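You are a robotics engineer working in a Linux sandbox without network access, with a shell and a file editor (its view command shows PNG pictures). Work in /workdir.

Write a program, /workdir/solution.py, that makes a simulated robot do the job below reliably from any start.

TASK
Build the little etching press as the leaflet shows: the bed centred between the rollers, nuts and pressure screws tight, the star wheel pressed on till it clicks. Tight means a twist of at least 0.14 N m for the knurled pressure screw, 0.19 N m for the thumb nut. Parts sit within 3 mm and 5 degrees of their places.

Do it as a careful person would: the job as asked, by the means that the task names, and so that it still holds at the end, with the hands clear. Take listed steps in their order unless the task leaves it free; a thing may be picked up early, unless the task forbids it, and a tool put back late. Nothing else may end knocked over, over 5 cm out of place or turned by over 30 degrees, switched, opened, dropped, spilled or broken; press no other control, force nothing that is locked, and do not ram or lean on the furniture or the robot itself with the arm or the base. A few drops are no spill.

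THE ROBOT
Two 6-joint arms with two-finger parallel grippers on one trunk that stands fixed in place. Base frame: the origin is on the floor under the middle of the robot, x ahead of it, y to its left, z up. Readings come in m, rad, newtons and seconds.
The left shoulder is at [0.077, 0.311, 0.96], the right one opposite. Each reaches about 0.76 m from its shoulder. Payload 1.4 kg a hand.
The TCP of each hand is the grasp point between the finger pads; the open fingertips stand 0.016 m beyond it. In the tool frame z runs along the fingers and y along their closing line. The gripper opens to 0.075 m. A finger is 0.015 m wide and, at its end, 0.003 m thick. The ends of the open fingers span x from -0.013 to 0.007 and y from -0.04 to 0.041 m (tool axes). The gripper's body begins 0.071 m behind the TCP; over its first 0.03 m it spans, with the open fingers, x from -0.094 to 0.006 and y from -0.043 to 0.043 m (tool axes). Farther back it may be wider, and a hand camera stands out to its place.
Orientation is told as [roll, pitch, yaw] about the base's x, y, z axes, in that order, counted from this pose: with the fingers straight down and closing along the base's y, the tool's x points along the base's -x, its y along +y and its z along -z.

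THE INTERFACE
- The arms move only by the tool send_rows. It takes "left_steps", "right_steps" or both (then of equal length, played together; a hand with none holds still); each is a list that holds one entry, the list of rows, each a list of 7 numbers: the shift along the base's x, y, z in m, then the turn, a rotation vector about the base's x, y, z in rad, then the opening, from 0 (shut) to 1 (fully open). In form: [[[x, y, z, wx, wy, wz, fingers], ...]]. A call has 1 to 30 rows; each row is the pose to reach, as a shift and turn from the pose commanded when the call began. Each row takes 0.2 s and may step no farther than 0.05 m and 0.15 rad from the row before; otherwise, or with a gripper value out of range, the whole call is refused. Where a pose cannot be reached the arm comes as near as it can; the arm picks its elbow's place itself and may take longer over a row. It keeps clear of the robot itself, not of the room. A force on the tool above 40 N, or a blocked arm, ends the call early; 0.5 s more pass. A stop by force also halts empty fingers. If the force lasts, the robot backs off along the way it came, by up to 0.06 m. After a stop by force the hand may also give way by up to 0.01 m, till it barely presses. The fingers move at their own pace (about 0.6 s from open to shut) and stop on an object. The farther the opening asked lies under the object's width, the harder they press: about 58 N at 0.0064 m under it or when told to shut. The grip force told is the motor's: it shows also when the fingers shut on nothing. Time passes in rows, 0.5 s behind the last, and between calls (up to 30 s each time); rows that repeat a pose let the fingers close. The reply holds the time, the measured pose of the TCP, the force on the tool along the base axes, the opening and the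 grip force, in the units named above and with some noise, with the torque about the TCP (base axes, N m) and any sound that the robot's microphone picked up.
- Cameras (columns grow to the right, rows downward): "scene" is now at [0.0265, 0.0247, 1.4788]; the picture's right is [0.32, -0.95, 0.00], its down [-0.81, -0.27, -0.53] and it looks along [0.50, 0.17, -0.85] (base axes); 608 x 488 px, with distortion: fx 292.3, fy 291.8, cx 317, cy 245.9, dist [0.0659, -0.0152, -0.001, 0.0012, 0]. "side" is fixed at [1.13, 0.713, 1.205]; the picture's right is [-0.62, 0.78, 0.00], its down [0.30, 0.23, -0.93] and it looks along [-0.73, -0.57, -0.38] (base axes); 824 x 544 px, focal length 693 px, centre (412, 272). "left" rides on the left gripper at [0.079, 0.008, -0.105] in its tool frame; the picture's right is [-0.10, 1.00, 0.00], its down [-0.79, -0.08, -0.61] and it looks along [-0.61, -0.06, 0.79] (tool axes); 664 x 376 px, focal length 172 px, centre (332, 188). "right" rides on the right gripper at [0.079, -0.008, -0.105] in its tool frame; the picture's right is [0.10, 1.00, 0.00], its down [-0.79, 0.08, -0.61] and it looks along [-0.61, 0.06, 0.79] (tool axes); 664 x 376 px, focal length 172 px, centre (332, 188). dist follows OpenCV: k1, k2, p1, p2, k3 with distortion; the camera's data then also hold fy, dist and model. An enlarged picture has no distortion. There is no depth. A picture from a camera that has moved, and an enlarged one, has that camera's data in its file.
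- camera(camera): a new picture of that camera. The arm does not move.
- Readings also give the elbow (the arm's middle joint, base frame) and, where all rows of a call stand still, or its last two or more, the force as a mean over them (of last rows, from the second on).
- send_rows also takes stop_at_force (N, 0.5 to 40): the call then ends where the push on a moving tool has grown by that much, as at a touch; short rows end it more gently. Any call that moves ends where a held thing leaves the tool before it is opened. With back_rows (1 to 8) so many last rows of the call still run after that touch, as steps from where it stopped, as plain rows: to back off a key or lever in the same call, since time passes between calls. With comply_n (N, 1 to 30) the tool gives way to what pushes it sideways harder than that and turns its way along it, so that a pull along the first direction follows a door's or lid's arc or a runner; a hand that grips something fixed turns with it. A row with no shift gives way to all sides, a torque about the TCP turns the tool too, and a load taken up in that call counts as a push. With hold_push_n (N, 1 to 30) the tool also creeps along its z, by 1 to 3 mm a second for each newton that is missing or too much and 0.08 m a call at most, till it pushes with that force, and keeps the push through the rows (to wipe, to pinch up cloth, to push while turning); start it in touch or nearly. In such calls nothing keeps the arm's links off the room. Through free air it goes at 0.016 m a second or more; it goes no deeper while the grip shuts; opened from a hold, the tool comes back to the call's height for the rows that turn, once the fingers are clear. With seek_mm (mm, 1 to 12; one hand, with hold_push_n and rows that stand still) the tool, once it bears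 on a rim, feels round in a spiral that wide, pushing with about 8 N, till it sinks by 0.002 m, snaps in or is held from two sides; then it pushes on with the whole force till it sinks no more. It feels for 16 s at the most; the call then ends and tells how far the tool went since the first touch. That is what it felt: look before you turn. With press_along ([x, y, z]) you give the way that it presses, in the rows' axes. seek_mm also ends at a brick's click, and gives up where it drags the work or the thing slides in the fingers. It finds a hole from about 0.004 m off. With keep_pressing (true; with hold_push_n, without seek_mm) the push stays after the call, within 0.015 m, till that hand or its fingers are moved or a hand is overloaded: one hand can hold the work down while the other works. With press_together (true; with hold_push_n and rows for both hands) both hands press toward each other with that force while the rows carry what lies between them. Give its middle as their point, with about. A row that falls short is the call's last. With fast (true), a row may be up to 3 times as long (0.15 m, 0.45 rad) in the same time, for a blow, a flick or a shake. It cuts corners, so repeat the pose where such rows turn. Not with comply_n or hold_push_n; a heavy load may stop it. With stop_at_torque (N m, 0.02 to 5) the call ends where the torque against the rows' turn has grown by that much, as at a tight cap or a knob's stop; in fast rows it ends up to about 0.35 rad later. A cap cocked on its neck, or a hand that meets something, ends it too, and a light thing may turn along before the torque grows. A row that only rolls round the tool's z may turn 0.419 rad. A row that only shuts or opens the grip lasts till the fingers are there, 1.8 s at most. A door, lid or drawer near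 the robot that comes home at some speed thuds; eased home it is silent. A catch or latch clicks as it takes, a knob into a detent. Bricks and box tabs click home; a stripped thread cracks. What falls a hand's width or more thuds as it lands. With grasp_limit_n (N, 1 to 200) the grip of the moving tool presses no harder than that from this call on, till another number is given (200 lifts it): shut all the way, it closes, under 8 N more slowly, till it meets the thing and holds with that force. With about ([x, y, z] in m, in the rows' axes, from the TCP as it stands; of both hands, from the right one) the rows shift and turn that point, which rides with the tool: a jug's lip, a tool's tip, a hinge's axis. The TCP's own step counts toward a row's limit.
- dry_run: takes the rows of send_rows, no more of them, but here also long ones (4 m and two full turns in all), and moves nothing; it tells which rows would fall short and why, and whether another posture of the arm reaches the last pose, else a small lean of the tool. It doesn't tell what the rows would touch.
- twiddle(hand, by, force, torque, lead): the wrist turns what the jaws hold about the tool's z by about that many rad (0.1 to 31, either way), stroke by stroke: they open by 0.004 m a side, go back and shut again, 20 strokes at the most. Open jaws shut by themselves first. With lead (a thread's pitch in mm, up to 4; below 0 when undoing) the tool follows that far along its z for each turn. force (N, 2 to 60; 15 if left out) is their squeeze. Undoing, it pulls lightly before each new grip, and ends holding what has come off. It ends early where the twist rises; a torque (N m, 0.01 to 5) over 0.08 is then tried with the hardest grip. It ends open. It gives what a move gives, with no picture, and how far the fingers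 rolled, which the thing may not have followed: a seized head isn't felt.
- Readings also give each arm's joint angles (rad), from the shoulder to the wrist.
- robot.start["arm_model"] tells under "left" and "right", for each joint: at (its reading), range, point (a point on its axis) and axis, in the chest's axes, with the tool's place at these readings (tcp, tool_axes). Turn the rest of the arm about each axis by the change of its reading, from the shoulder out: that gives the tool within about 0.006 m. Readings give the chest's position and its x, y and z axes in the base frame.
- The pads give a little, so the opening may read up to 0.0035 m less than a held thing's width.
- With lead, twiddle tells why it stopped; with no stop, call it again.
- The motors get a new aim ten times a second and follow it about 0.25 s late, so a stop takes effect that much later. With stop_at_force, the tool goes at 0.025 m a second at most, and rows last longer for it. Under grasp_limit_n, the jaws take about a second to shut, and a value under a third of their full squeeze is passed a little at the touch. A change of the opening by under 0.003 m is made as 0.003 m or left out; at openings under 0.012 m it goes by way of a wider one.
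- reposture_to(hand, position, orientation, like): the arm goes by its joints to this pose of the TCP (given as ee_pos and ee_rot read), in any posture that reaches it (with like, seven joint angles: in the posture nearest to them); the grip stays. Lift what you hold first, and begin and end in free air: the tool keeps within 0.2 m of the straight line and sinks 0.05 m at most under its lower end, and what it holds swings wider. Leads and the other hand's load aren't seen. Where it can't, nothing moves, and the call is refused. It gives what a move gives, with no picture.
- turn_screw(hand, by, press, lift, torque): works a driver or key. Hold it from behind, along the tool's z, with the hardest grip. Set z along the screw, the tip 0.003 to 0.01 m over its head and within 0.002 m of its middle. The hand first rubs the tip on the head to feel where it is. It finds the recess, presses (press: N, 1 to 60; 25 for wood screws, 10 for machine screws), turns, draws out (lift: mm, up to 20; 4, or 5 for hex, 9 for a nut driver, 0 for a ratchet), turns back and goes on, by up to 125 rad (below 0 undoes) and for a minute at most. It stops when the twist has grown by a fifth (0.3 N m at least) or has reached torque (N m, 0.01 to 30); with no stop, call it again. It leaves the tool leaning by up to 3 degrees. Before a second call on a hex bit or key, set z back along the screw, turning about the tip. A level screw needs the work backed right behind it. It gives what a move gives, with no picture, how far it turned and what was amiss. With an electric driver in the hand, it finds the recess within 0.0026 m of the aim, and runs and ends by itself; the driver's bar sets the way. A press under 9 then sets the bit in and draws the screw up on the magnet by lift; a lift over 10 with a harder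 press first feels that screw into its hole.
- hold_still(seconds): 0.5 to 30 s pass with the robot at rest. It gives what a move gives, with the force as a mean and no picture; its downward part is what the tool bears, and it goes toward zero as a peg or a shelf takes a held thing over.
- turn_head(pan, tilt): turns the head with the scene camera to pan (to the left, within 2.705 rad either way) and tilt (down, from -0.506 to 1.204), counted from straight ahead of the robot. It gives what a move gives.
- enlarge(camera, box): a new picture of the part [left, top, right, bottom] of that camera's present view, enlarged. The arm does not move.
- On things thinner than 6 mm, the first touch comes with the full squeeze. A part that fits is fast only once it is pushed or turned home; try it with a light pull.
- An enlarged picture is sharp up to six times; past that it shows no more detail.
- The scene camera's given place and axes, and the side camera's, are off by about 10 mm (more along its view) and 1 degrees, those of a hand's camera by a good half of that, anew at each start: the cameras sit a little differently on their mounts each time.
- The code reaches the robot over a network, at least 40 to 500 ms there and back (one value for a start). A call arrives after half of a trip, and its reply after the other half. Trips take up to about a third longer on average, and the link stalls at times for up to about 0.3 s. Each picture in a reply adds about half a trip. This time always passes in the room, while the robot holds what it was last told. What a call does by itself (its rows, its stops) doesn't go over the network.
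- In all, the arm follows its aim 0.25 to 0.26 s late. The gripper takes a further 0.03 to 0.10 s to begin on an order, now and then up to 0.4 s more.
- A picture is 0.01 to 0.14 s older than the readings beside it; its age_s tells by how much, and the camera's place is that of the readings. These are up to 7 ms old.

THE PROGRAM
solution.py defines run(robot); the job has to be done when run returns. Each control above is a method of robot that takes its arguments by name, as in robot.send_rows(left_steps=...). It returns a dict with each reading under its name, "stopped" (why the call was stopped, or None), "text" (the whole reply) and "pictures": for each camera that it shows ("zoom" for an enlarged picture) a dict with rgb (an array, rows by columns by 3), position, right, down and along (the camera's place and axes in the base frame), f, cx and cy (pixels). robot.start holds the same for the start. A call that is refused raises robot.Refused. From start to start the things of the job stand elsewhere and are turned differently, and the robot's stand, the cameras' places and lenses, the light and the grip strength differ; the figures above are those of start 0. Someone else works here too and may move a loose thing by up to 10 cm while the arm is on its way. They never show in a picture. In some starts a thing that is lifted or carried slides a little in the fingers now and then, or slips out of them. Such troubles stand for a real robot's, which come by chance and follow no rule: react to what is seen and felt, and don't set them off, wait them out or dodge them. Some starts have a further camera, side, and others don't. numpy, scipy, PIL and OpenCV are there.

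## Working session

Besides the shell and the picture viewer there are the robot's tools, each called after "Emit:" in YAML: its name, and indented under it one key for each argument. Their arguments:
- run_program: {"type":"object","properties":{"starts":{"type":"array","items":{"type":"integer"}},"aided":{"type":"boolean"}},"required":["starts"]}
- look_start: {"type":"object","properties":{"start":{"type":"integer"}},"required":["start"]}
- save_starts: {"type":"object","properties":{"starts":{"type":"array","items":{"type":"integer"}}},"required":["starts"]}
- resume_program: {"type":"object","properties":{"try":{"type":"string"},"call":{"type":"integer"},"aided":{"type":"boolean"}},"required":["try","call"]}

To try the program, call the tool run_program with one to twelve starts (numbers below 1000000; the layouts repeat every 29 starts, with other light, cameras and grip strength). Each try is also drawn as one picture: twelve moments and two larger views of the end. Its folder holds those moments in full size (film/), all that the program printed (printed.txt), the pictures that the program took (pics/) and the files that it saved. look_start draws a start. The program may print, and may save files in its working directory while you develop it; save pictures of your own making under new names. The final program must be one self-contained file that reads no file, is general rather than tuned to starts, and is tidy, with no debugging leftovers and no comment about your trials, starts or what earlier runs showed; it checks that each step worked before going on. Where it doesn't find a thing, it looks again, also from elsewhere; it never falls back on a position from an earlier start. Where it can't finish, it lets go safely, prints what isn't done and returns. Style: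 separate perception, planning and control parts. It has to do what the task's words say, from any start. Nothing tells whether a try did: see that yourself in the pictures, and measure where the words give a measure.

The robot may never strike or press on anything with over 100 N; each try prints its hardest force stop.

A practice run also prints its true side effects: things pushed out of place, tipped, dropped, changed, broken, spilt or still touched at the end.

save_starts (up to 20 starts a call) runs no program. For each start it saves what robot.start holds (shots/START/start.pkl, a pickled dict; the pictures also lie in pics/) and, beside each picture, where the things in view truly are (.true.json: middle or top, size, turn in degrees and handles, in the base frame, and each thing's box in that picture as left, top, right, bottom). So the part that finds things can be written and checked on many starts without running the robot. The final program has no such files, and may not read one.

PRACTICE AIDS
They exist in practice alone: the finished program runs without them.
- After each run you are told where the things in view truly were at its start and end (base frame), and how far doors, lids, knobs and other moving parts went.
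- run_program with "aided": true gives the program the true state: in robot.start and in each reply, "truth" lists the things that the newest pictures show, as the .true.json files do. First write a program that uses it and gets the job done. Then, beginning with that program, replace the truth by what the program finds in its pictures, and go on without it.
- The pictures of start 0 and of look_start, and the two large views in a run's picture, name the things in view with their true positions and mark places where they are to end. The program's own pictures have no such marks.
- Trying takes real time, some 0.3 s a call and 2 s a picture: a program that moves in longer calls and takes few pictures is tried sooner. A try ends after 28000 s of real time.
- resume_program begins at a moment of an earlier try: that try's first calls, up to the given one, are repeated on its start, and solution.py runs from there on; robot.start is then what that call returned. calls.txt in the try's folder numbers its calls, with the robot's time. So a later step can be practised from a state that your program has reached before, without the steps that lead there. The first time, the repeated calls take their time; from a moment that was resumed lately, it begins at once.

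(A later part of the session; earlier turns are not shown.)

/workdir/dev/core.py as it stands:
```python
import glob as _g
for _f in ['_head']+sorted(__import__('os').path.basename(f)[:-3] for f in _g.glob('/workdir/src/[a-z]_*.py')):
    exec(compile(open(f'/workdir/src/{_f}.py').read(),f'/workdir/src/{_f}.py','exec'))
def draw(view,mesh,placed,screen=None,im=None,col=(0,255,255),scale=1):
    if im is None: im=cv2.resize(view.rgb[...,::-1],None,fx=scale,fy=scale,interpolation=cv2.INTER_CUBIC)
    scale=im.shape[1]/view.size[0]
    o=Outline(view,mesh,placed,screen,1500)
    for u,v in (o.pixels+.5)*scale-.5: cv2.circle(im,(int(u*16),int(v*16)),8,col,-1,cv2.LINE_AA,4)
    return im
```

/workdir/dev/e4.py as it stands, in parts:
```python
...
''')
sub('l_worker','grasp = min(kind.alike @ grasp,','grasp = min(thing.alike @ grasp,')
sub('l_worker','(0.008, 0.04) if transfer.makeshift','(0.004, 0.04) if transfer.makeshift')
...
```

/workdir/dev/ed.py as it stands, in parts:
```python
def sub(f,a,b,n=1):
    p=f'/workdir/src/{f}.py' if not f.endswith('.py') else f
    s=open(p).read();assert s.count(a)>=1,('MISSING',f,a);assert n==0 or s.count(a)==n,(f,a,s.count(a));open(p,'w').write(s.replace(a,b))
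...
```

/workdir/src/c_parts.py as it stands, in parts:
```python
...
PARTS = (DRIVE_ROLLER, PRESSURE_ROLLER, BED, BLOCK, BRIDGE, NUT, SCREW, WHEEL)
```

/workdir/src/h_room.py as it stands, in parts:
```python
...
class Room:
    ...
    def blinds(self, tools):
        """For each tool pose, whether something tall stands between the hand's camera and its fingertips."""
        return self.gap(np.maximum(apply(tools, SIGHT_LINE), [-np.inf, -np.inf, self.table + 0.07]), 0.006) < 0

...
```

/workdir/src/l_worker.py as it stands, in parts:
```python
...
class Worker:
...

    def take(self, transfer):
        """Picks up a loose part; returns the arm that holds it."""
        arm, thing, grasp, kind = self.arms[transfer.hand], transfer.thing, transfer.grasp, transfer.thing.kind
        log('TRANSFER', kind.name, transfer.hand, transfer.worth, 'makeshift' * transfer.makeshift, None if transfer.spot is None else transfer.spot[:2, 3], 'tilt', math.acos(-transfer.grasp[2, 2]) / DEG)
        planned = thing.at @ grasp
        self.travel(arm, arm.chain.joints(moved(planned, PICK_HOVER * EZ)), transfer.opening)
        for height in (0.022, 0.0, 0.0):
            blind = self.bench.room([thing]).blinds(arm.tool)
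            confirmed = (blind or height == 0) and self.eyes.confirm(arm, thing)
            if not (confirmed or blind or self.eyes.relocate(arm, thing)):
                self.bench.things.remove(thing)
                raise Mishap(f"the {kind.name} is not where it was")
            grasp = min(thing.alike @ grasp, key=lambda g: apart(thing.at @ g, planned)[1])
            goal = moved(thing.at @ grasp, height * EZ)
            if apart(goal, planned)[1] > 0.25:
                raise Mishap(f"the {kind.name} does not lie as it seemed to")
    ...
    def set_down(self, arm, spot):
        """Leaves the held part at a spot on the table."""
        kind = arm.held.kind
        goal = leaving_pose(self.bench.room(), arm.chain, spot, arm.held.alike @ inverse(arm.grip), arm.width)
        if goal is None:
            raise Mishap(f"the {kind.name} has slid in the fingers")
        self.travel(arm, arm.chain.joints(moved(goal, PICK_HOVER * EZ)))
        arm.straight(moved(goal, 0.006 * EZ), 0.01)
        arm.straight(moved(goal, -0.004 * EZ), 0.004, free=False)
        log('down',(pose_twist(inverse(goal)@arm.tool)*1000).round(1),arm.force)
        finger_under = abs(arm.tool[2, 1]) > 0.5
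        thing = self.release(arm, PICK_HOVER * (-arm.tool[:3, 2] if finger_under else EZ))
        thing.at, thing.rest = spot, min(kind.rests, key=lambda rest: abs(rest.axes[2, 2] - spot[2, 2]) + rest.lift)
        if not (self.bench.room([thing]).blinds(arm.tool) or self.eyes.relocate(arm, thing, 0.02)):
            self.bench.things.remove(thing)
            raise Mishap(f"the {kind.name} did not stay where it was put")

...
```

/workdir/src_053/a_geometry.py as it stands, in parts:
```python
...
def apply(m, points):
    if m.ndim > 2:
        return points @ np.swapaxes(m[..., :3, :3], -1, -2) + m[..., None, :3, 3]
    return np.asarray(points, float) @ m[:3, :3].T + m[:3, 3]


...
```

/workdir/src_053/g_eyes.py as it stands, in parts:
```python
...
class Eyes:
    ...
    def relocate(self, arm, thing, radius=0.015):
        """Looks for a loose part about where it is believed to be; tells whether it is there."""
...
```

```bash
cd /workdir; cat src/g_eyes.py; cat src/f_bench.py
```

```text
# ======================================================================================
# Perception: taking pictures and reading poses from them
# ======================================================================================
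SURE, FINGERS_SURE, BEYOND_DOUBT = 0.58, 0.68, 0.72
STAND_NUDGES = ((0.0004, 0.0004, 0, 0.002), (0.008, 0.008, 0.001, 0.05))
GRIP_PLAY = variances([0.003, 0.0005, 0.003], [0.015, 0.08, 0.015])
STUD_PLAY = variances([0.0004, 0.0004, 0.0001], [0.0005] * 3)
LYING_PLAY = variances([0.002] * 3, [0.01, 0.01, 0.03])
LOCAL_PLAY = variances([0.0008] * 3, [0.003] * 3)
AS_LAID_OUT, OTHERWISE = slice(1), slice(1, None)
ROLLERS = DRIVE_ROLLER, PRESSURE_ROLLER
CARRIERS = {HOLDER: (SCREW,), CRADLE: ROLLERS}


class Sighting:
    """A pose in the base frame that a picture bears out; the more edges agree, the more evidence."""

    def __init__(self, kind, rest, at, fit):
        self.kind, self.rest, self.at, self.score, self.evidence = kind, rest, at, fit.score, fit.evidence(0.45)

    def beats(self, other):
        return self.score > other.score + 0.04 and self.evidence > other.evidence + 0.15 * abs(other.evidence) + 12


def overlapping(kind, at, other, other_at):
    centres = apply(at, solid_balls(kind.solids)[:, :3])
    return Room(0, placed_solids(other, other_at)).gap(centres, 0.0) < 0


def scattered(placed, spread, count):
    """The pose, and poses about it that are evenly drawn from a covariance of twists."""
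    steps = np.random.default_rng(0).standard_normal((count, 6)) @ np.linalg.cholesky(spread).T
    return [placed] + [placed @ twist_pose(step) for step in steps]


def as_it_rests(spread, rest):
    """A covariance of twists, given in the table's axes, in those of a part."""
    carry = adjoint(pose(rest.axes.T))
    return carry @ spread @ carry.T


def nearer_and_farther(placed, middle, reach):
    """Poses along the line of sight to a point of a mesh, within reach, that look a little larger or smaller."""
    sight = apply(placed, middle)
    steps = int(reach / (0.025 * norm(sight)))
    return [moved(placed, 0.025 * k * sight) for k in range(-steps, steps + 1) if k]


class Eyes:
    """The three cameras of the robot."""

    def __init__(self, robot, calibration, bench):
        self.robot, self.calibration, self.bench = robot, calibration, bench
        self.lenses = {name: View(robot.start["pictures"][name]) for name in HANDS + ("scene",)}
        self.table_colours = {}

    def turn_head(self, pan, tilt):
        self.robot.turn_head(pan=pan, tilt=tilt)
        self.lenses["scene"] = View(self.robot.camera(camera="scene")["pictures"]["scene"])

    def shot(self, arm, points=None):
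        """A picture from an arm's camera, or with None from the head's, enlarged about the points."""
        name, near = arm.hand if arm else "scene", []
        lens = self.lenses[name]
        if arm:
            mount = self.calibration.mount(name)
            camera = arm.tool @ mount
            near.append(gripper_screen(arm.width).at(inverse(mount)))
            if arm.held:
                near.append(arm.held.kind.mesh.without_edges().at(inverse(mount) @ arm.grip))
        else:
            camera = self.calibration.camera(name, lens.told)
        low, high = np.zeros(2), lens.size
        if points is not None:
            pixels = np.clip(lens.project(apply(inverse(camera), points)), low, high)
            half = np.clip((np.ptp(pixels, axis=0) / lens.size).max() * 0.53, 1 / 12, 0.5) * lens.size
            middle = np.clip((pixels.min(0) + pixels.max(0)) / 2, half, lens.size - half)
            low, high = middle - half, middle + half
        reply = self.robot.enlarge(camera=name, box=np.r_[low, high].round(1).tolist())
        return Shot(reply["pictures"]["zoom"], name, self.calibration, near)

    def shot_of(self, arm, kind, at, spare=0.01):
        return self.shot(arm, apply(at, kind.bounds + spare * np.sign(kind.bounds - kind.middle)))

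    def track(self, shot, mesh, predict, play, screen, sure=SURE):
        """Fits a mesh where the calibration expects it, and lets the calibration learn from the fit."""
        placed, _, spread = self.calibration.foresee(predict, play)
        prior = placed, np.linalg.inv(spread)
        doubt = math.sqrt(np.trace(spread[:3, :3]))
        fit = refine(shot, mesh, placed, screen, (6, 4, 3, 2, 1.5), prior) if doubt < 0.004 else Fit(placed)
        if fit.score < sure + 0.1:
            guesses = scattered(placed, spread, 4 if doubt < 0.004 else 24)
            guesses += nearer_and_farther(placed, mesh.ends.mean((0, 1)), 2.5 * doubt)
            other = search(shot, mesh, guesses, 0.004 + 2 * doubt, screen, lambda _: prior)
            fit = max(fit, other, key=lambda f: f.score)
        if fit.score >= sure:
            self.calibration.absorb(predict, play, fit)
        return fit

    def track_stand(self, shot):
        """The stand's pose as this camera sees it from here, or None."""
        cal = self.calibration
        self.table_colours.setdefault(shot.name, ground_colour(shot.rgb.reshape(-1, 3)))
        fit = self.track(shot, self.bench.press().mesh,
                         lambda state: inverse(cal.camera(shot.name, shot.told, state)) @ cal.stand(state),
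                         CAMERA_PLAY["scene" if shot.name == "scene" else "hand"],
                         shot.screen(self.bench, STAND, cal.stand(), [STAND] + self.bench.fitted()))
        shot.camera = cal.camera(shot.name, shot.told)
        return shot.camera @ fit.placed if fit.score >= SURE else None

    def follow_stand(self, arm):
        """Like track_stand, for a stand that may have been nudged since it was last seen."""
        for nudge in STAND_NUDGES:
            self.calibration.doubt_stand(nudge)
            stand = self.track_stand(self.shot_of(arm, STAND, self.bench.stand, 0.01 + nudge[0]))
            if stand is not None:
                return stand
        return None

    def track_fingers(self, arm):
        """Learns where the hand's camera sits from how it sees the fingers."""
        cal, reach = self.calibration, arm.width / 2 + 0.022
        corners = itertools.product((-0.045, 0.02), (-reach, reach), (-0.04, 0.025))
        shot = self.shot(arm, apply(arm.tool, list(corners)))
        fit = self.track(shot, fingers_mesh(arm.width), lambda state: inverse(cal.mount(arm.hand, state)),
                         FINGER_PLAY, None, FINGERS_SURE)
        return fit.score >= FINGERS_SURE

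    def lying(self, shot, kind, rest, guesses, radius, without=(), height_doubt=0.002):
        """The best sighting of a part that rests in a given way, about radius from one of the guesses."""
        back, height = inverse(shot.camera), guesses[0][2, 3]
        belief = np.linalg.inv(as_it_rests(variances([0.03, 0.03, height_doubt], [0.015, 0.015, 0.3]), rest))

        def level(placed):
            place = shot.cast(shot.project(placed[:3, 3]), height)
            return back @ rest.levelled(pose((shot.camera @ placed)[:3, :3], place)), belief

        screen = shot.screen(self.bench, kind, guesses[0], without)
        fit = search(shot, kind.mesh, [back @ g for g in guesses], radius, screen, level)
        at = rest.levelled(shot.camera @ fit.placed)
        return Sighting(kind, rest, at, fit if abs(at[2, 3] - height) < 0.006 + 2.5 * height_doubt else Fit(fit.placed))

    def around(self, shot, kind, rest, pixel, table, radius, without=(), height_doubt=0.002):
        """The best sighting, at any yaw, of a part whose patch is about a pixel."""
        x, y, _ = shot.cast(pixel, table + rest.height)
        return self.lying(shot, kind, rest, rest.poses((x, y, table)), radius, without, height_doubt)

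    def reconsider(self, shot, sighting, spot, radius, without=()):
        """The sighting or, if that is doubtful, a clearly better one of the part as it lies in any way at a spot."""
        kind = sighting.kind
        if sighting.score > BEYOND_DOUBT or spot[2] > self.bench.table + 0.07:
            return sighting
        others = [self.around(shot, kind, rest, shot.pixels(spot), self.bench.table, radius, without, 0.003)
                  for rest in kind.rests]
        return max((s for s in others if s.beats(sighting)), key=lambda s: s.evidence, default=sighting)

    def which_way_up(self, shot, sighting, without=()):
        """A nut on its head differs from an upright one only in its collar, so both are tried at the same place."""
        if sighting.rest is not NUT.rests[0]:
            return sighting
        pixel = shot.pixels(apply(sighting.at, NUT.spot))
        other = self.around(shot, NUT, NUT.rests[-1], pixel, self.bench.table, 0.004, without, 0.003)
        return other if other.score > sighting.score - 0.05 and other.evidence > sighting.evidence + 5 else sighting

    def relocate(self, arm, thing, radius=0.015):
        """Looks for a loose part about where it is believed to be; tells whether it is there."""
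        kind, rest, shot = thing.kind, thing.rest, self.shot_of(arm, thing.kind, thing.at, radius)
        guesses = [turned_about(rest.levelled(thing.at), thing.at[:3, 3], yaw * DEG * EZ) for yaw in (0, -5, 5)]
        guesses, away = guesses[:len(rest.yaws)], unit((thing.at - shot.camera)[:3, 3] * [1, 1, 0])
        sighting = self.lying(shot, kind, rest, guesses, radius, [thing], 0.003)
        for far in np.array([1, -1, 2, -2, 3, -3, 4, -4]) * 0.005 if arm else ():
            if sighting.score < BEYOND_DOUBT:
                other = self.lying(shot, kind, rest, moved(np.array(guesses), far * away), radius, [thing], 0.003)
                sighting = other if other.beats(sighting) else sighting
        sighting = self.reconsider(shot, sighting, apply(thing.at, kind.spot), radius, [thing])
        sighting = self.which_way_up(shot, sighting, [thing])
        found = sighting.score >= SURE and not self.crowded(sighting, [thing, STAND] + self.bench.fitted())
        if found:
            thing.at, thing.rest = sighting.at, sighting.rest
        return found

    def crowded(self, sighting, without=()):
        """Whether a sighting is where another thing is known to be."""
        return any(kind not in CARRIERS and overlapping(sighting.kind, sighting.at, kind, at)
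                   for kind, at in self.bench.placed(without))

    def confirm(self, arm, thing):
        """Measures anew a loose part whose place is well known; tells whether it was seen just there."""
        kind, shot = thing.kind, self.shot_of(arm, thing.kind, thing.at)
        at = self.closely(shot, kind.mesh, thing.at, as_it_rests(LYING_PLAY, thing.rest),
                          shot.screen(self.bench, kind, thing.at, [thing]), 0.004)
        if at is None or apart(at, thing.at)[0] > 0.006:
            return False
        thing.at = thing.rest.levelled(at)
        return True

    def closely(self, shot, mesh, at, spread, screen, radius):
        """The pose of a mesh that is known to within a covariance, or to within radius if that fails."""
        placed = inverse(shot.camera) @ at
        fit = refine(shot, mesh, placed, screen, (8, 6, 4, 3, 2, 1.5, 1.5), (placed, np.linalg.inv(spread)))
        for good, width, count in ((SURE + 0.12, 1, 12), (SURE + 0.02, 3, 80)):
            if fit.score < good:
                prior = placed, np.linalg.inv(4 * width * spread)
                other = search(shot, mesh, scattered(placed, width * spread, count), radius, screen, lambda _: prior, 2 + width)
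                fit = other if other.score > fit.score + 0.03 and other.evidence() > 1.1 * fit.evidence() else fit
        return shot.camera @ fit.placed if fit.score >= SURE - 0.08 else None

    def coloured(self, shot, kind, at):
        """Whether the picture has a kind's colour where the bulk of such a part would be."""
        frame, half, grown = kind.solids[0]
        grid = np.array(list(itertools.product(np.linspace(-0.6, 0.6, 5), repeat=3))) * (half + [grown, grown, 0])
        u, v = np.clip(shot.pixels(apply(at @ frame, grid)), 0, shot.size - 1).astype(int).T
        share = colour_masks(shot.rgb, self.table_colours[shot.name])[kind.patch[0]][v, u].mean()
        log('colour', kind.name, float(share), np.median(shot.rgb[v, u], 0), self.table_colours[shot.name])
        return share > 0.3

    def in_hand(self, arm, shot):
        """Measures anew how the held part sits in the hand; tells whether it was seen there."""
        kind, tool = arm.held.kind, shot.camera @ inverse(self.calibration.mount(arm.hand))
        grip = kind.squared(arm.grip)
        carry = adjoint(inverse(grip) @ shift(*PINCH))
        spread = carry @ GRIP_PLAY @ carry.T + variances(np.zeros(5), [0.05 * (kind is WHEEL)])
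        meshes = shot.near[:1] + self.bench.screen(shot.camera, apply(tool @ grip, kind.middle), kind.radius)
        at = self.closely(shot, kind.mesh, tool @ grip, spread, join(*meshes), 0.012)
        if at is not None:
            arm.grip = kind.nearest(inverse(tool) @ at, arm.grip)
        return at is not None

    def stand_nearby(self, shot, at, without=()):
        """The stand's pose from a close picture of a piece of it and a pose that is nearly right, or None."""
        focus = apply(shot.camera, 0.15 * unit(shot.rays(shot.size / 2)))
        carry = adjoint(inverse(at) @ pose(position=focus))
        screen = shot.screen(self.bench, STAND, at, [STAND] + self.bench.fitted())
        return self.closely(shot, self.bench.press(without).mesh, at, carry @ LOCAL_PLAY @ carry.T, screen, 0.004)

    def studs(self, shot, at):
        """The stand's pose freed of the little play that the bridges have on the studs."""
        placed = inverse(shot.camera) @ at
        fit = refine(shot, STAND.mesh, placed, shot.screen(self.bench, STAND, at, [STAND]), (4, 3, 2, 1.5),
                     (placed, np.linalg.inv(STUD_PLAY)))
        log('studs', fit.score, fit.count, (pose_twist(inverse(placed) @ fit.placed) * 1000).round(2))
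        return shot.camera @ fit.placed if fit.score >= SURE else at

    def candidates(self, shot, kinds, rests, without=(), height_doubt=0.002):
        """For each patch of a fitting colour and size, the sightings of the kinds in a slice of their rests."""
        patches, found = shot.patches(self.bench.table), []
        for kind in kinds:
            colour, least, most = kind.patch
            for (pixel, area), rest in itertools.product(patches.get(colour, ()), kind.rests[rests]):
                if least < area * 1e6 < most:
                    found.append(self.around(shot, kind, rest, pixel, self.bench.table, 0.008 + 0.35 * kind.radius,
                                             without, height_doubt))
        return [s for s in found if s.score > SURE - 0.1]

    def overview(self):
        """Three pictures from the head that cover what the arms reach."""
        return [self.shot(None, [(x, y + side, self.bench.table) for x in (0.22, 0.85) for side in (-0.24, 0.24)])
                for y in (0.07, -0.33, 0.47)]

    def find_stand(self):
        """Looks from the head for the bare stand, by its colour; tells whether it was found."""
        for shot in self.overview():
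            found = self.candidates(shot, [STAND], AS_LAID_OUT, [STAND], 0.03)
            for sighting in sorted(found, key=lambda s: -s.evidence)[:1]:
                self.calibration.doubt_stand([0.02, 0.02, 0.03, 0.05], sighting.at)
                if self.track_stand(self.shot_of(None, STAND, sighting.at, 0.02)) is not None:
                    return True
        return False

    def find_stand_again(self):
        """Looks from the head for the stand all about its last place; tells whether it was found."""
        bench = self.bench
        guesses = [bench.stand @ pose(rot_z(yaw * DEG)) for yaw in range(-36, 37, 6)]
        sighting = self.lying(self.shot_of(None, STAND, bench.stand, 0.1), bench.press(), STAND.rests[0], guesses, 0.11,
                              [STAND] + bench.fitted())
        if sighting.score > SURE - 0.1:
            self.calibration.doubt_stand([0.005, 0.005, 0, 0.02], sighting.at)
        return self.track_stand(self.shot_of(None, STAND, bench.stand, 0.02)) is not None

    def drop_moved(self, shots):
        """Takes off the bench the loose parts that the pictures show to be gone from their places."""
        for thing in [t for kind in PARTS for t in self.bench.loose(kind) if not t.carried]:
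            middle = apply(thing.at, thing.kind.middle)
            shot = min(shots, key=lambda s: np.abs(s.pixels(middle) / s.size - 0.5).max())
            placed, mesh = inverse(shot.camera) @ thing.at, thing.kind.mesh
            screen = shot.screen(self.bench, thing.kind, thing.at, [thing])
            in_sight = len(Outline(shot, mesh, placed, screen)) > 0.6 * len(Outline(shot, mesh, placed))
            if in_sight and self.lying(shot, thing.kind, thing.rest, [thing.at], 0.008, [thing]).score < SURE \
                    and not self.relocate(None, thing):
                self.bench.things.remove(thing)

    def add_missing(self, arm, shots):
        """Puts on the bench those parts in the pictures that it lacks, each after a closer look."""
        bench = self.bench
        for rests in (AS_LAID_OUT, OTHERWISE):
            found = [s for shot in shots for s in self.candidates(shot, bench.lacking(), rests)] if bench.lacking() else []
            looked = []
            for sighting in sorted(found, key=lambda s: -s.evidence):
                kind, spot = sighting.kind, apply(sighting.at, sighting.kind.spot)
                if kind not in bench.lacking() or self.crowded(sighting) \
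                        or any(patch == kind.patch and norm(spot - other) < 0.008 for patch, other in looked):
                    continue
                looked.append((kind.patch, spot))
                best = self.identify(self.shot_of(arm, kind, sighting.at), kind.patch, spot)
                if best.score >= SURE and best.kind in bench.lacking() and not self.crowded(best):
                    bench.things.append(Thing(best.kind, best.at, rest=best.rest))
                    log('ADDED', best.kind.name, best.at[:3, 3] * 1000, best.rest.turn / DEG, best.score)

    def identify(self, shot, patch, spot):
        """The best sighting at a spot of any of the parts that show such a patch."""
        kinds = [kind for kind in PARTS if kind.patch == patch]
        rivals = [self.around(shot, kind, kind.rests[0], shot.pixels(spot), self.bench.table, 0.012) for kind in kinds]
        if max(rival.score for rival in rivals) < BEYOND_DOUBT:
            rivals = [self.reconsider(shot, rival, spot, 0.012) for rival in rivals]
        best = max(rivals, key=lambda s: s.evidence)
        return self.which_roller(shot, best) if best.kind in ROLLERS else self.which_way_up(shot, best)

    def which_roller(self, shot, sighting):
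        """The rollers differ only in one end of the shaft, so each is tried either way round at the same place."""
        way = sighting.kind.rests.index(sighting.rest)
        rivals = [self.lying(shot, kind, kind.rests[way], [sighting.at @ turn], 0.004)
                  for kind in ROLLERS for turn in turns(2)]
        log('which', [round(s.evidence) for s in rivals])
        return max(rivals, key=lambda s: s.evidence)

    def in_seat(self, arm, seat):
        """How far from a seat, along the way there, a part is seen to be in it; or None."""
        kind, stand = seat.kind, self.follow_stand(arm)
        if stand is None:
            return None
        at = stand @ moved(seat.at, 0.003 * seat.out)
        shot = self.shot_of(arm, kind, at)
        placed, spread = inverse(shot.camera) @ at, variances([0.002 + 0.01 * (kind is BED), 0.002, 0.004], [0.02] * 3)
        fit = search(shot, kind.mesh, scattered(placed, spread, 12), 0.01, shot.screen(self.bench, kind, at, ()),
                     lambda _: (placed, np.linalg.inv(spread)))
        seen = shot.camera @ fit.placed
        log('in seat', kind.name, shot.name, fit.score, fit.count, (pose_twist(inverse(at) @ seen) * 1000).round(1))
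        if fit.score < SURE or fit.evidence(0.45) < 12 or not (kind in ROLLERS or self.coloured(shot, kind, seen)):
            return None
        return (inverse(stand) @ seen - seat.at)[:3, 3] @ seat.out

    def add_carriers(self):
        """Puts the holder under the screws and the cradle under the rollers, where each pair is laid out."""
        for carrier, kinds in CARRIERS.items():
            pair = [t.at[:3, 3] for kind in kinds for t in self.bench.loose(kind)]
            if len(pair) == 2 and norm(pair[0] - pair[1]) < 0.09:
                self.bench.things = [t for t in self.bench.things if t.kind is not carrier]
                (x, y, _), (dx, dy, _) = (pair[0] + pair[1]) / 2, pair[0] - pair[1]
                at = flat_pose(x, y, self.bench.table, math.atan2(dy, dx))
                guesses = [at @ pose(rot_z(yaw * DEG)) for yaw in (0, -7, 7)]
                sighting = self.lying(self.shot_of(None, carrier, at), carrier, carrier.rests[0], guesses, 0.01)
                self.bench.things.append(Thing(carrier, sighting.at if sighting.score > SURE - 0.1 else at))
# ======================================================================================
# Perception: what is on the table
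# ======================================================================================
class Thing:
    """A part at a pose. Once it is fitted to the press the pose counts from the stand."""

    def __init__(self, kind, at, fitted=False, rest=None):
        self.kind, self.at, self.fitted, self.carried, self.rest = kind, at, fitted, False, rest or kind.rests[0]

    @property
    def fallen(self):
        return self.rest.turn.any()

    @property
    def alike(self):
        """The turns that make no difference to a grasp. A fallen wheel is taken by a spoke."""
        return turns(4) if self.kind is WHEEL and self.fallen else self.kind.alike


class Bench:
    """What is believed to be where."""

    def __init__(self, calibration):
        self.calibration, self.things, self.ground = calibration, [], np.zeros((0, 2), np.float32)

    def note_ground(self):
        """Wherever things lie there is table; so there is between them."""
        feet = [apply(at, kind.bounds)[:, :2] for kind, at in self.placed()]
        self.ground = cv2.convexHull(np.concatenate([self.ground] + feet).astype(np.float32))[:, 0]

    def depths(self, points):
        """How far inside the known piece of table the points lie."""
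        return np.array([cv2.pointPolygonTest(self.ground, (float(x), float(y)), True) for x, y, _ in points])

    @property
    def stand(self):
        return self.calibration.stand()

    @property
    def table(self):
        return self.stand[2, 3]

    def fitted(self):
        return [t for t in self.things if t.fitted]

    def occupant(self, seat):
        near = max(0.02, seat.kind.radius)
        return next((t for t in self.fitted() if t.kind is seat.kind and apart(t.at, seat.at)[0] < near), None)

    def press(self, without=()):
        """The stand with the parts on it as one kind. Of the parts only the bridges, which sit firm, show edges."""
        parts = [(t.kind.mesh if t.kind is BRIDGE else t.kind.mesh.without_edges()).at(t.at)
                 for t in self.fitted() if t not in without]
        return Kind(STAND.name, 1, join(STAND.mesh, *parts), STAND.solids, [])

    def loose(self, kind):
        return [t for t in self.things if t.kind is kind and not t.fitted]

    def lacking(self):
        return [kind for kind in PARTS if sum(t.kind is kind for t in self.things) < kind.count]

    def placed(self, without=()):
        """The kind and the pose of everything but the things named and those in a hand."""
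        stand = self.stand
        rest = [(t.kind, stand @ t.at if t.fitted else t.at) for t in self.things
                if t not in without and not t.carried]
        return rest if STAND in without else [(STAND, stand)] + rest

    def room(self, without=()):
        solids = [solid for kind, at in self.placed(without) for solid in placed_solids(kind, at)]
        return Room(self.table, solids + TRUNK)

    def screen(self, camera, centre, radius, without=()):
        """In a camera's frame, the meshes that may hide some of a ball."""
        back, sight = inverse(camera), centre - camera[:3, 3]
        meshes = []
        for kind, at in self.placed(without):
            middle = apply(at, kind.middle) - camera[:3, 3]
            share = np.clip(middle @ sight / (sight @ sight), 0, 1)
            if norm(middle - share * sight) < kind.radius + share * radius:
                meshes.append(kind.mesh.without_edges().at(back @ at))
        return meshes


class Sketch(Bench):
    """A bench as it might be."""
    stand = None

    def __init__(self, bench, stand, things):
        super().__init__(None)
        self.stand, self.things, self.ground = stand, things, bench.ground


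def ground_colour(pixels):
    """The table's colour, from pixels of which the lighter half mostly shows it."""
    return np.median(pixels[pixels.sum(1) >= np.median(pixels.sum(1))], 0) * 0.96


def colour_masks(rgb, table_colour):
    """The pixels of each of the kit's colours, told by how they differ from the table's."""
    red, green, blue = np.log((cv2.GaussianBlur(rgb, (0, 0), 0.8) + 5.0) / (table_colour + 5.0)).transpose(2, 0, 1)
    warm, cool, light = red - green, blue - green, (red + green + blue) / 3
    return {"green": (warm < -0.18) & (light < -0.2),
            "brown": (warm > 0.12) & (warm < 0.36) & (np.abs(cool) < 0.11) & (light < -0.18),
            "red": (warm > 0.45) & (cool > -0.12),
            "brass": (cool < -0.42) & (warm < 0.35),
            "black": (light < -0.72) & (np.abs(warm) < 0.17) & (cool > np.where(light < -1.6, -0.12, 0.03)),
            "steel": (cool > 0.085) & (warm < -0.02) & (light > -0.05)}


def within_reach(points):
    return (points[..., 0] > 0.15) & np.any(
        [np.linalg.norm(points[..., :2] - shoulder_of(hand)[:2], axis=-1) < 0.76 for hand in HANDS], 0)


class Shot(View):
    """A view with its camera's best known pose and, in the camera's frame, the meshes that ride before it."""

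    def __init__(self, picture, name, calibration, near=()):
        super().__init__(picture)
        self.name, self.near = name, list(near)
        self.camera = calibration.camera(name, self.told)

    def cast(self, pixels, height):
        """Where the pixels' rays meet a level plane."""
        rays = self.rays(pixels) @ self.camera[:3, :3].T
        return self.camera[:3, 3] + rays * (height - self.camera[2, 3]) / np.minimum(rays[..., 2:], -0.02)

    def pixels(self, points):
        return self.project(apply(inverse(self.camera), points))

    def screen(self, bench, kind, at, without):
        meshes = self.near + bench.screen(self.camera, apply(at, kind.middle), kind.radius, without)
        return join(*meshes) if meshes else None

    def patches(self, table):
        """By colour, the middle pixel and the area in square metres of each patch within the arms' reach."""
        grid = np.stack(np.meshgrid(*map(np.arange, self.size)), -1)
        ground = self.cast(grid, table)
        inside = within_reach(ground)
        if inside.sum() < 100:
            return {}
        masks = colour_masks(self.rgb, ground_colour(self.rgb[inside]))
        found = {}
        for colour, mask in masks.items():
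            joined = cv2.morphologyEx(np.uint8(mask & inside), cv2.MORPH_CLOSE, np.ones((3, 3), np.uint8))
            _, _, stats, middles = cv2.connectedComponentsWithStats(joined)
            ranges = np.linalg.norm(self.cast(middles, table) - self.camera[:3, 3], axis=1)
            found[colour] = list(zip(middles, stats[:, cv2.CC_STAT_AREA] * (ranges / self.f) ** 2))[1:]
        return found
```

```bash
cd /workdir/dev; cat ed.py; grep -n "spot" ../src/c_parts.py | head -20; python - <<'E'
from ed import *
sub('l_worker','''    def take(self, transfer):
''','''    def blind_to(self, arm, thing):
        """Whether other things stand between a hand's camera and a loose part."""
        room = self.bench.room([thing])
        sight = np.linspace(apply(arm.tool, SIGHT_LINE[0]), apply(thing.at, thing.kind.spot), 30)[:-3]
        return room.blinds(arm.tool) or thing.kind.radius < 0.03 and room.gap(sight, 0.0) < 0

    def take(self, transfer):
''')
sub('l_worker','blind = self.bench.room([thing]).blinds(arm.tool)','blind = self.blind_to(arm, thing)')
sub('l_worker','if not (self.bench.room([thing]).blinds(arm.tool) or self.eyes.relocate(arm, thing, 0.02)):','if not (self.blind_to(arm, thing) or self.eyes.relocate(arm, thing, 0.02)):')
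E
python - <<'E'
import sys; sys.path.insert(0,'/workdir/dev')
from core import *
for k in PARTS: print(k.name, round(k.radius,4), np.round(k.spot,4), np.round(k.middle,4))
E
echo released > flags.txt; cat resume.txt; cat ../solution.py
```

```text
def sub(f,a,b,n=1):
    p=f'/workdir/src/{f}.py' if not f.endswith('.py') else f
    s=open(p).read();assert s.count(a)>=1,('MISSING',f,a);assert n==0 or s.count(a)==n,(f,a,s.count(a));open(p,'w').write(s.replace(a,b))
def block(f,start,end,b):
    """replace from the text start up to (not including) the text end"""
    p=f'/workdir/src/{f}.py' if not f.endswith('.py') else f
    s=open(p).read();assert s.count(start)==1,(f,start,s.count(start));i=s.index(start);j=len(s) if end is None else s.index(end,i+1)
    open(p,'w').write(s[:i]+b+s[j:])
113:    """A way for a part to lie on the table, with the point spot of it over the place.
117:    def __init__(self, mesh, spot, turn, yaws, lift=0):
120:        x, y, z = self.axes @ spot
143:        self.alike, self.axis, self.grasps, self.spot = alike, axis, grasps, patch[3] / 1000 * EZ
145:        self.rests = [Rest(mesh, self.spot, *rest) for rest in rests]
long drive roller 0.0783 [0.    0.    0.008] [ 0.     -0.0121  0.    ]
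short pressure roller 0.0662 [0.    0.    0.008] [0. 0. 0.]
bed 0.1205 [0.    0.    0.005] [-0.      0.      0.0108]
bearing block 0.0202 [0.    0.    0.014] [-0.    -0.     0.014]
bridge 0.0559 [0.    0.    0.009] [-0.     0.     0.008]
thumb nut 0.0149 [0.   0.   0.01] [-0.      0.      0.0075]
pressure screw 0.0295 [0.    0.    0.045] [0.     0.     0.0255]
star wheel 0.0626 [0.    0.    0.016] [0.     0.     0.0134]
/workdir/runs/050_start121/state_11.pkl
import sys; sys.path.insert(0,'/workdir/dev')
import harness
def run(robot): harness.main(robot)
```

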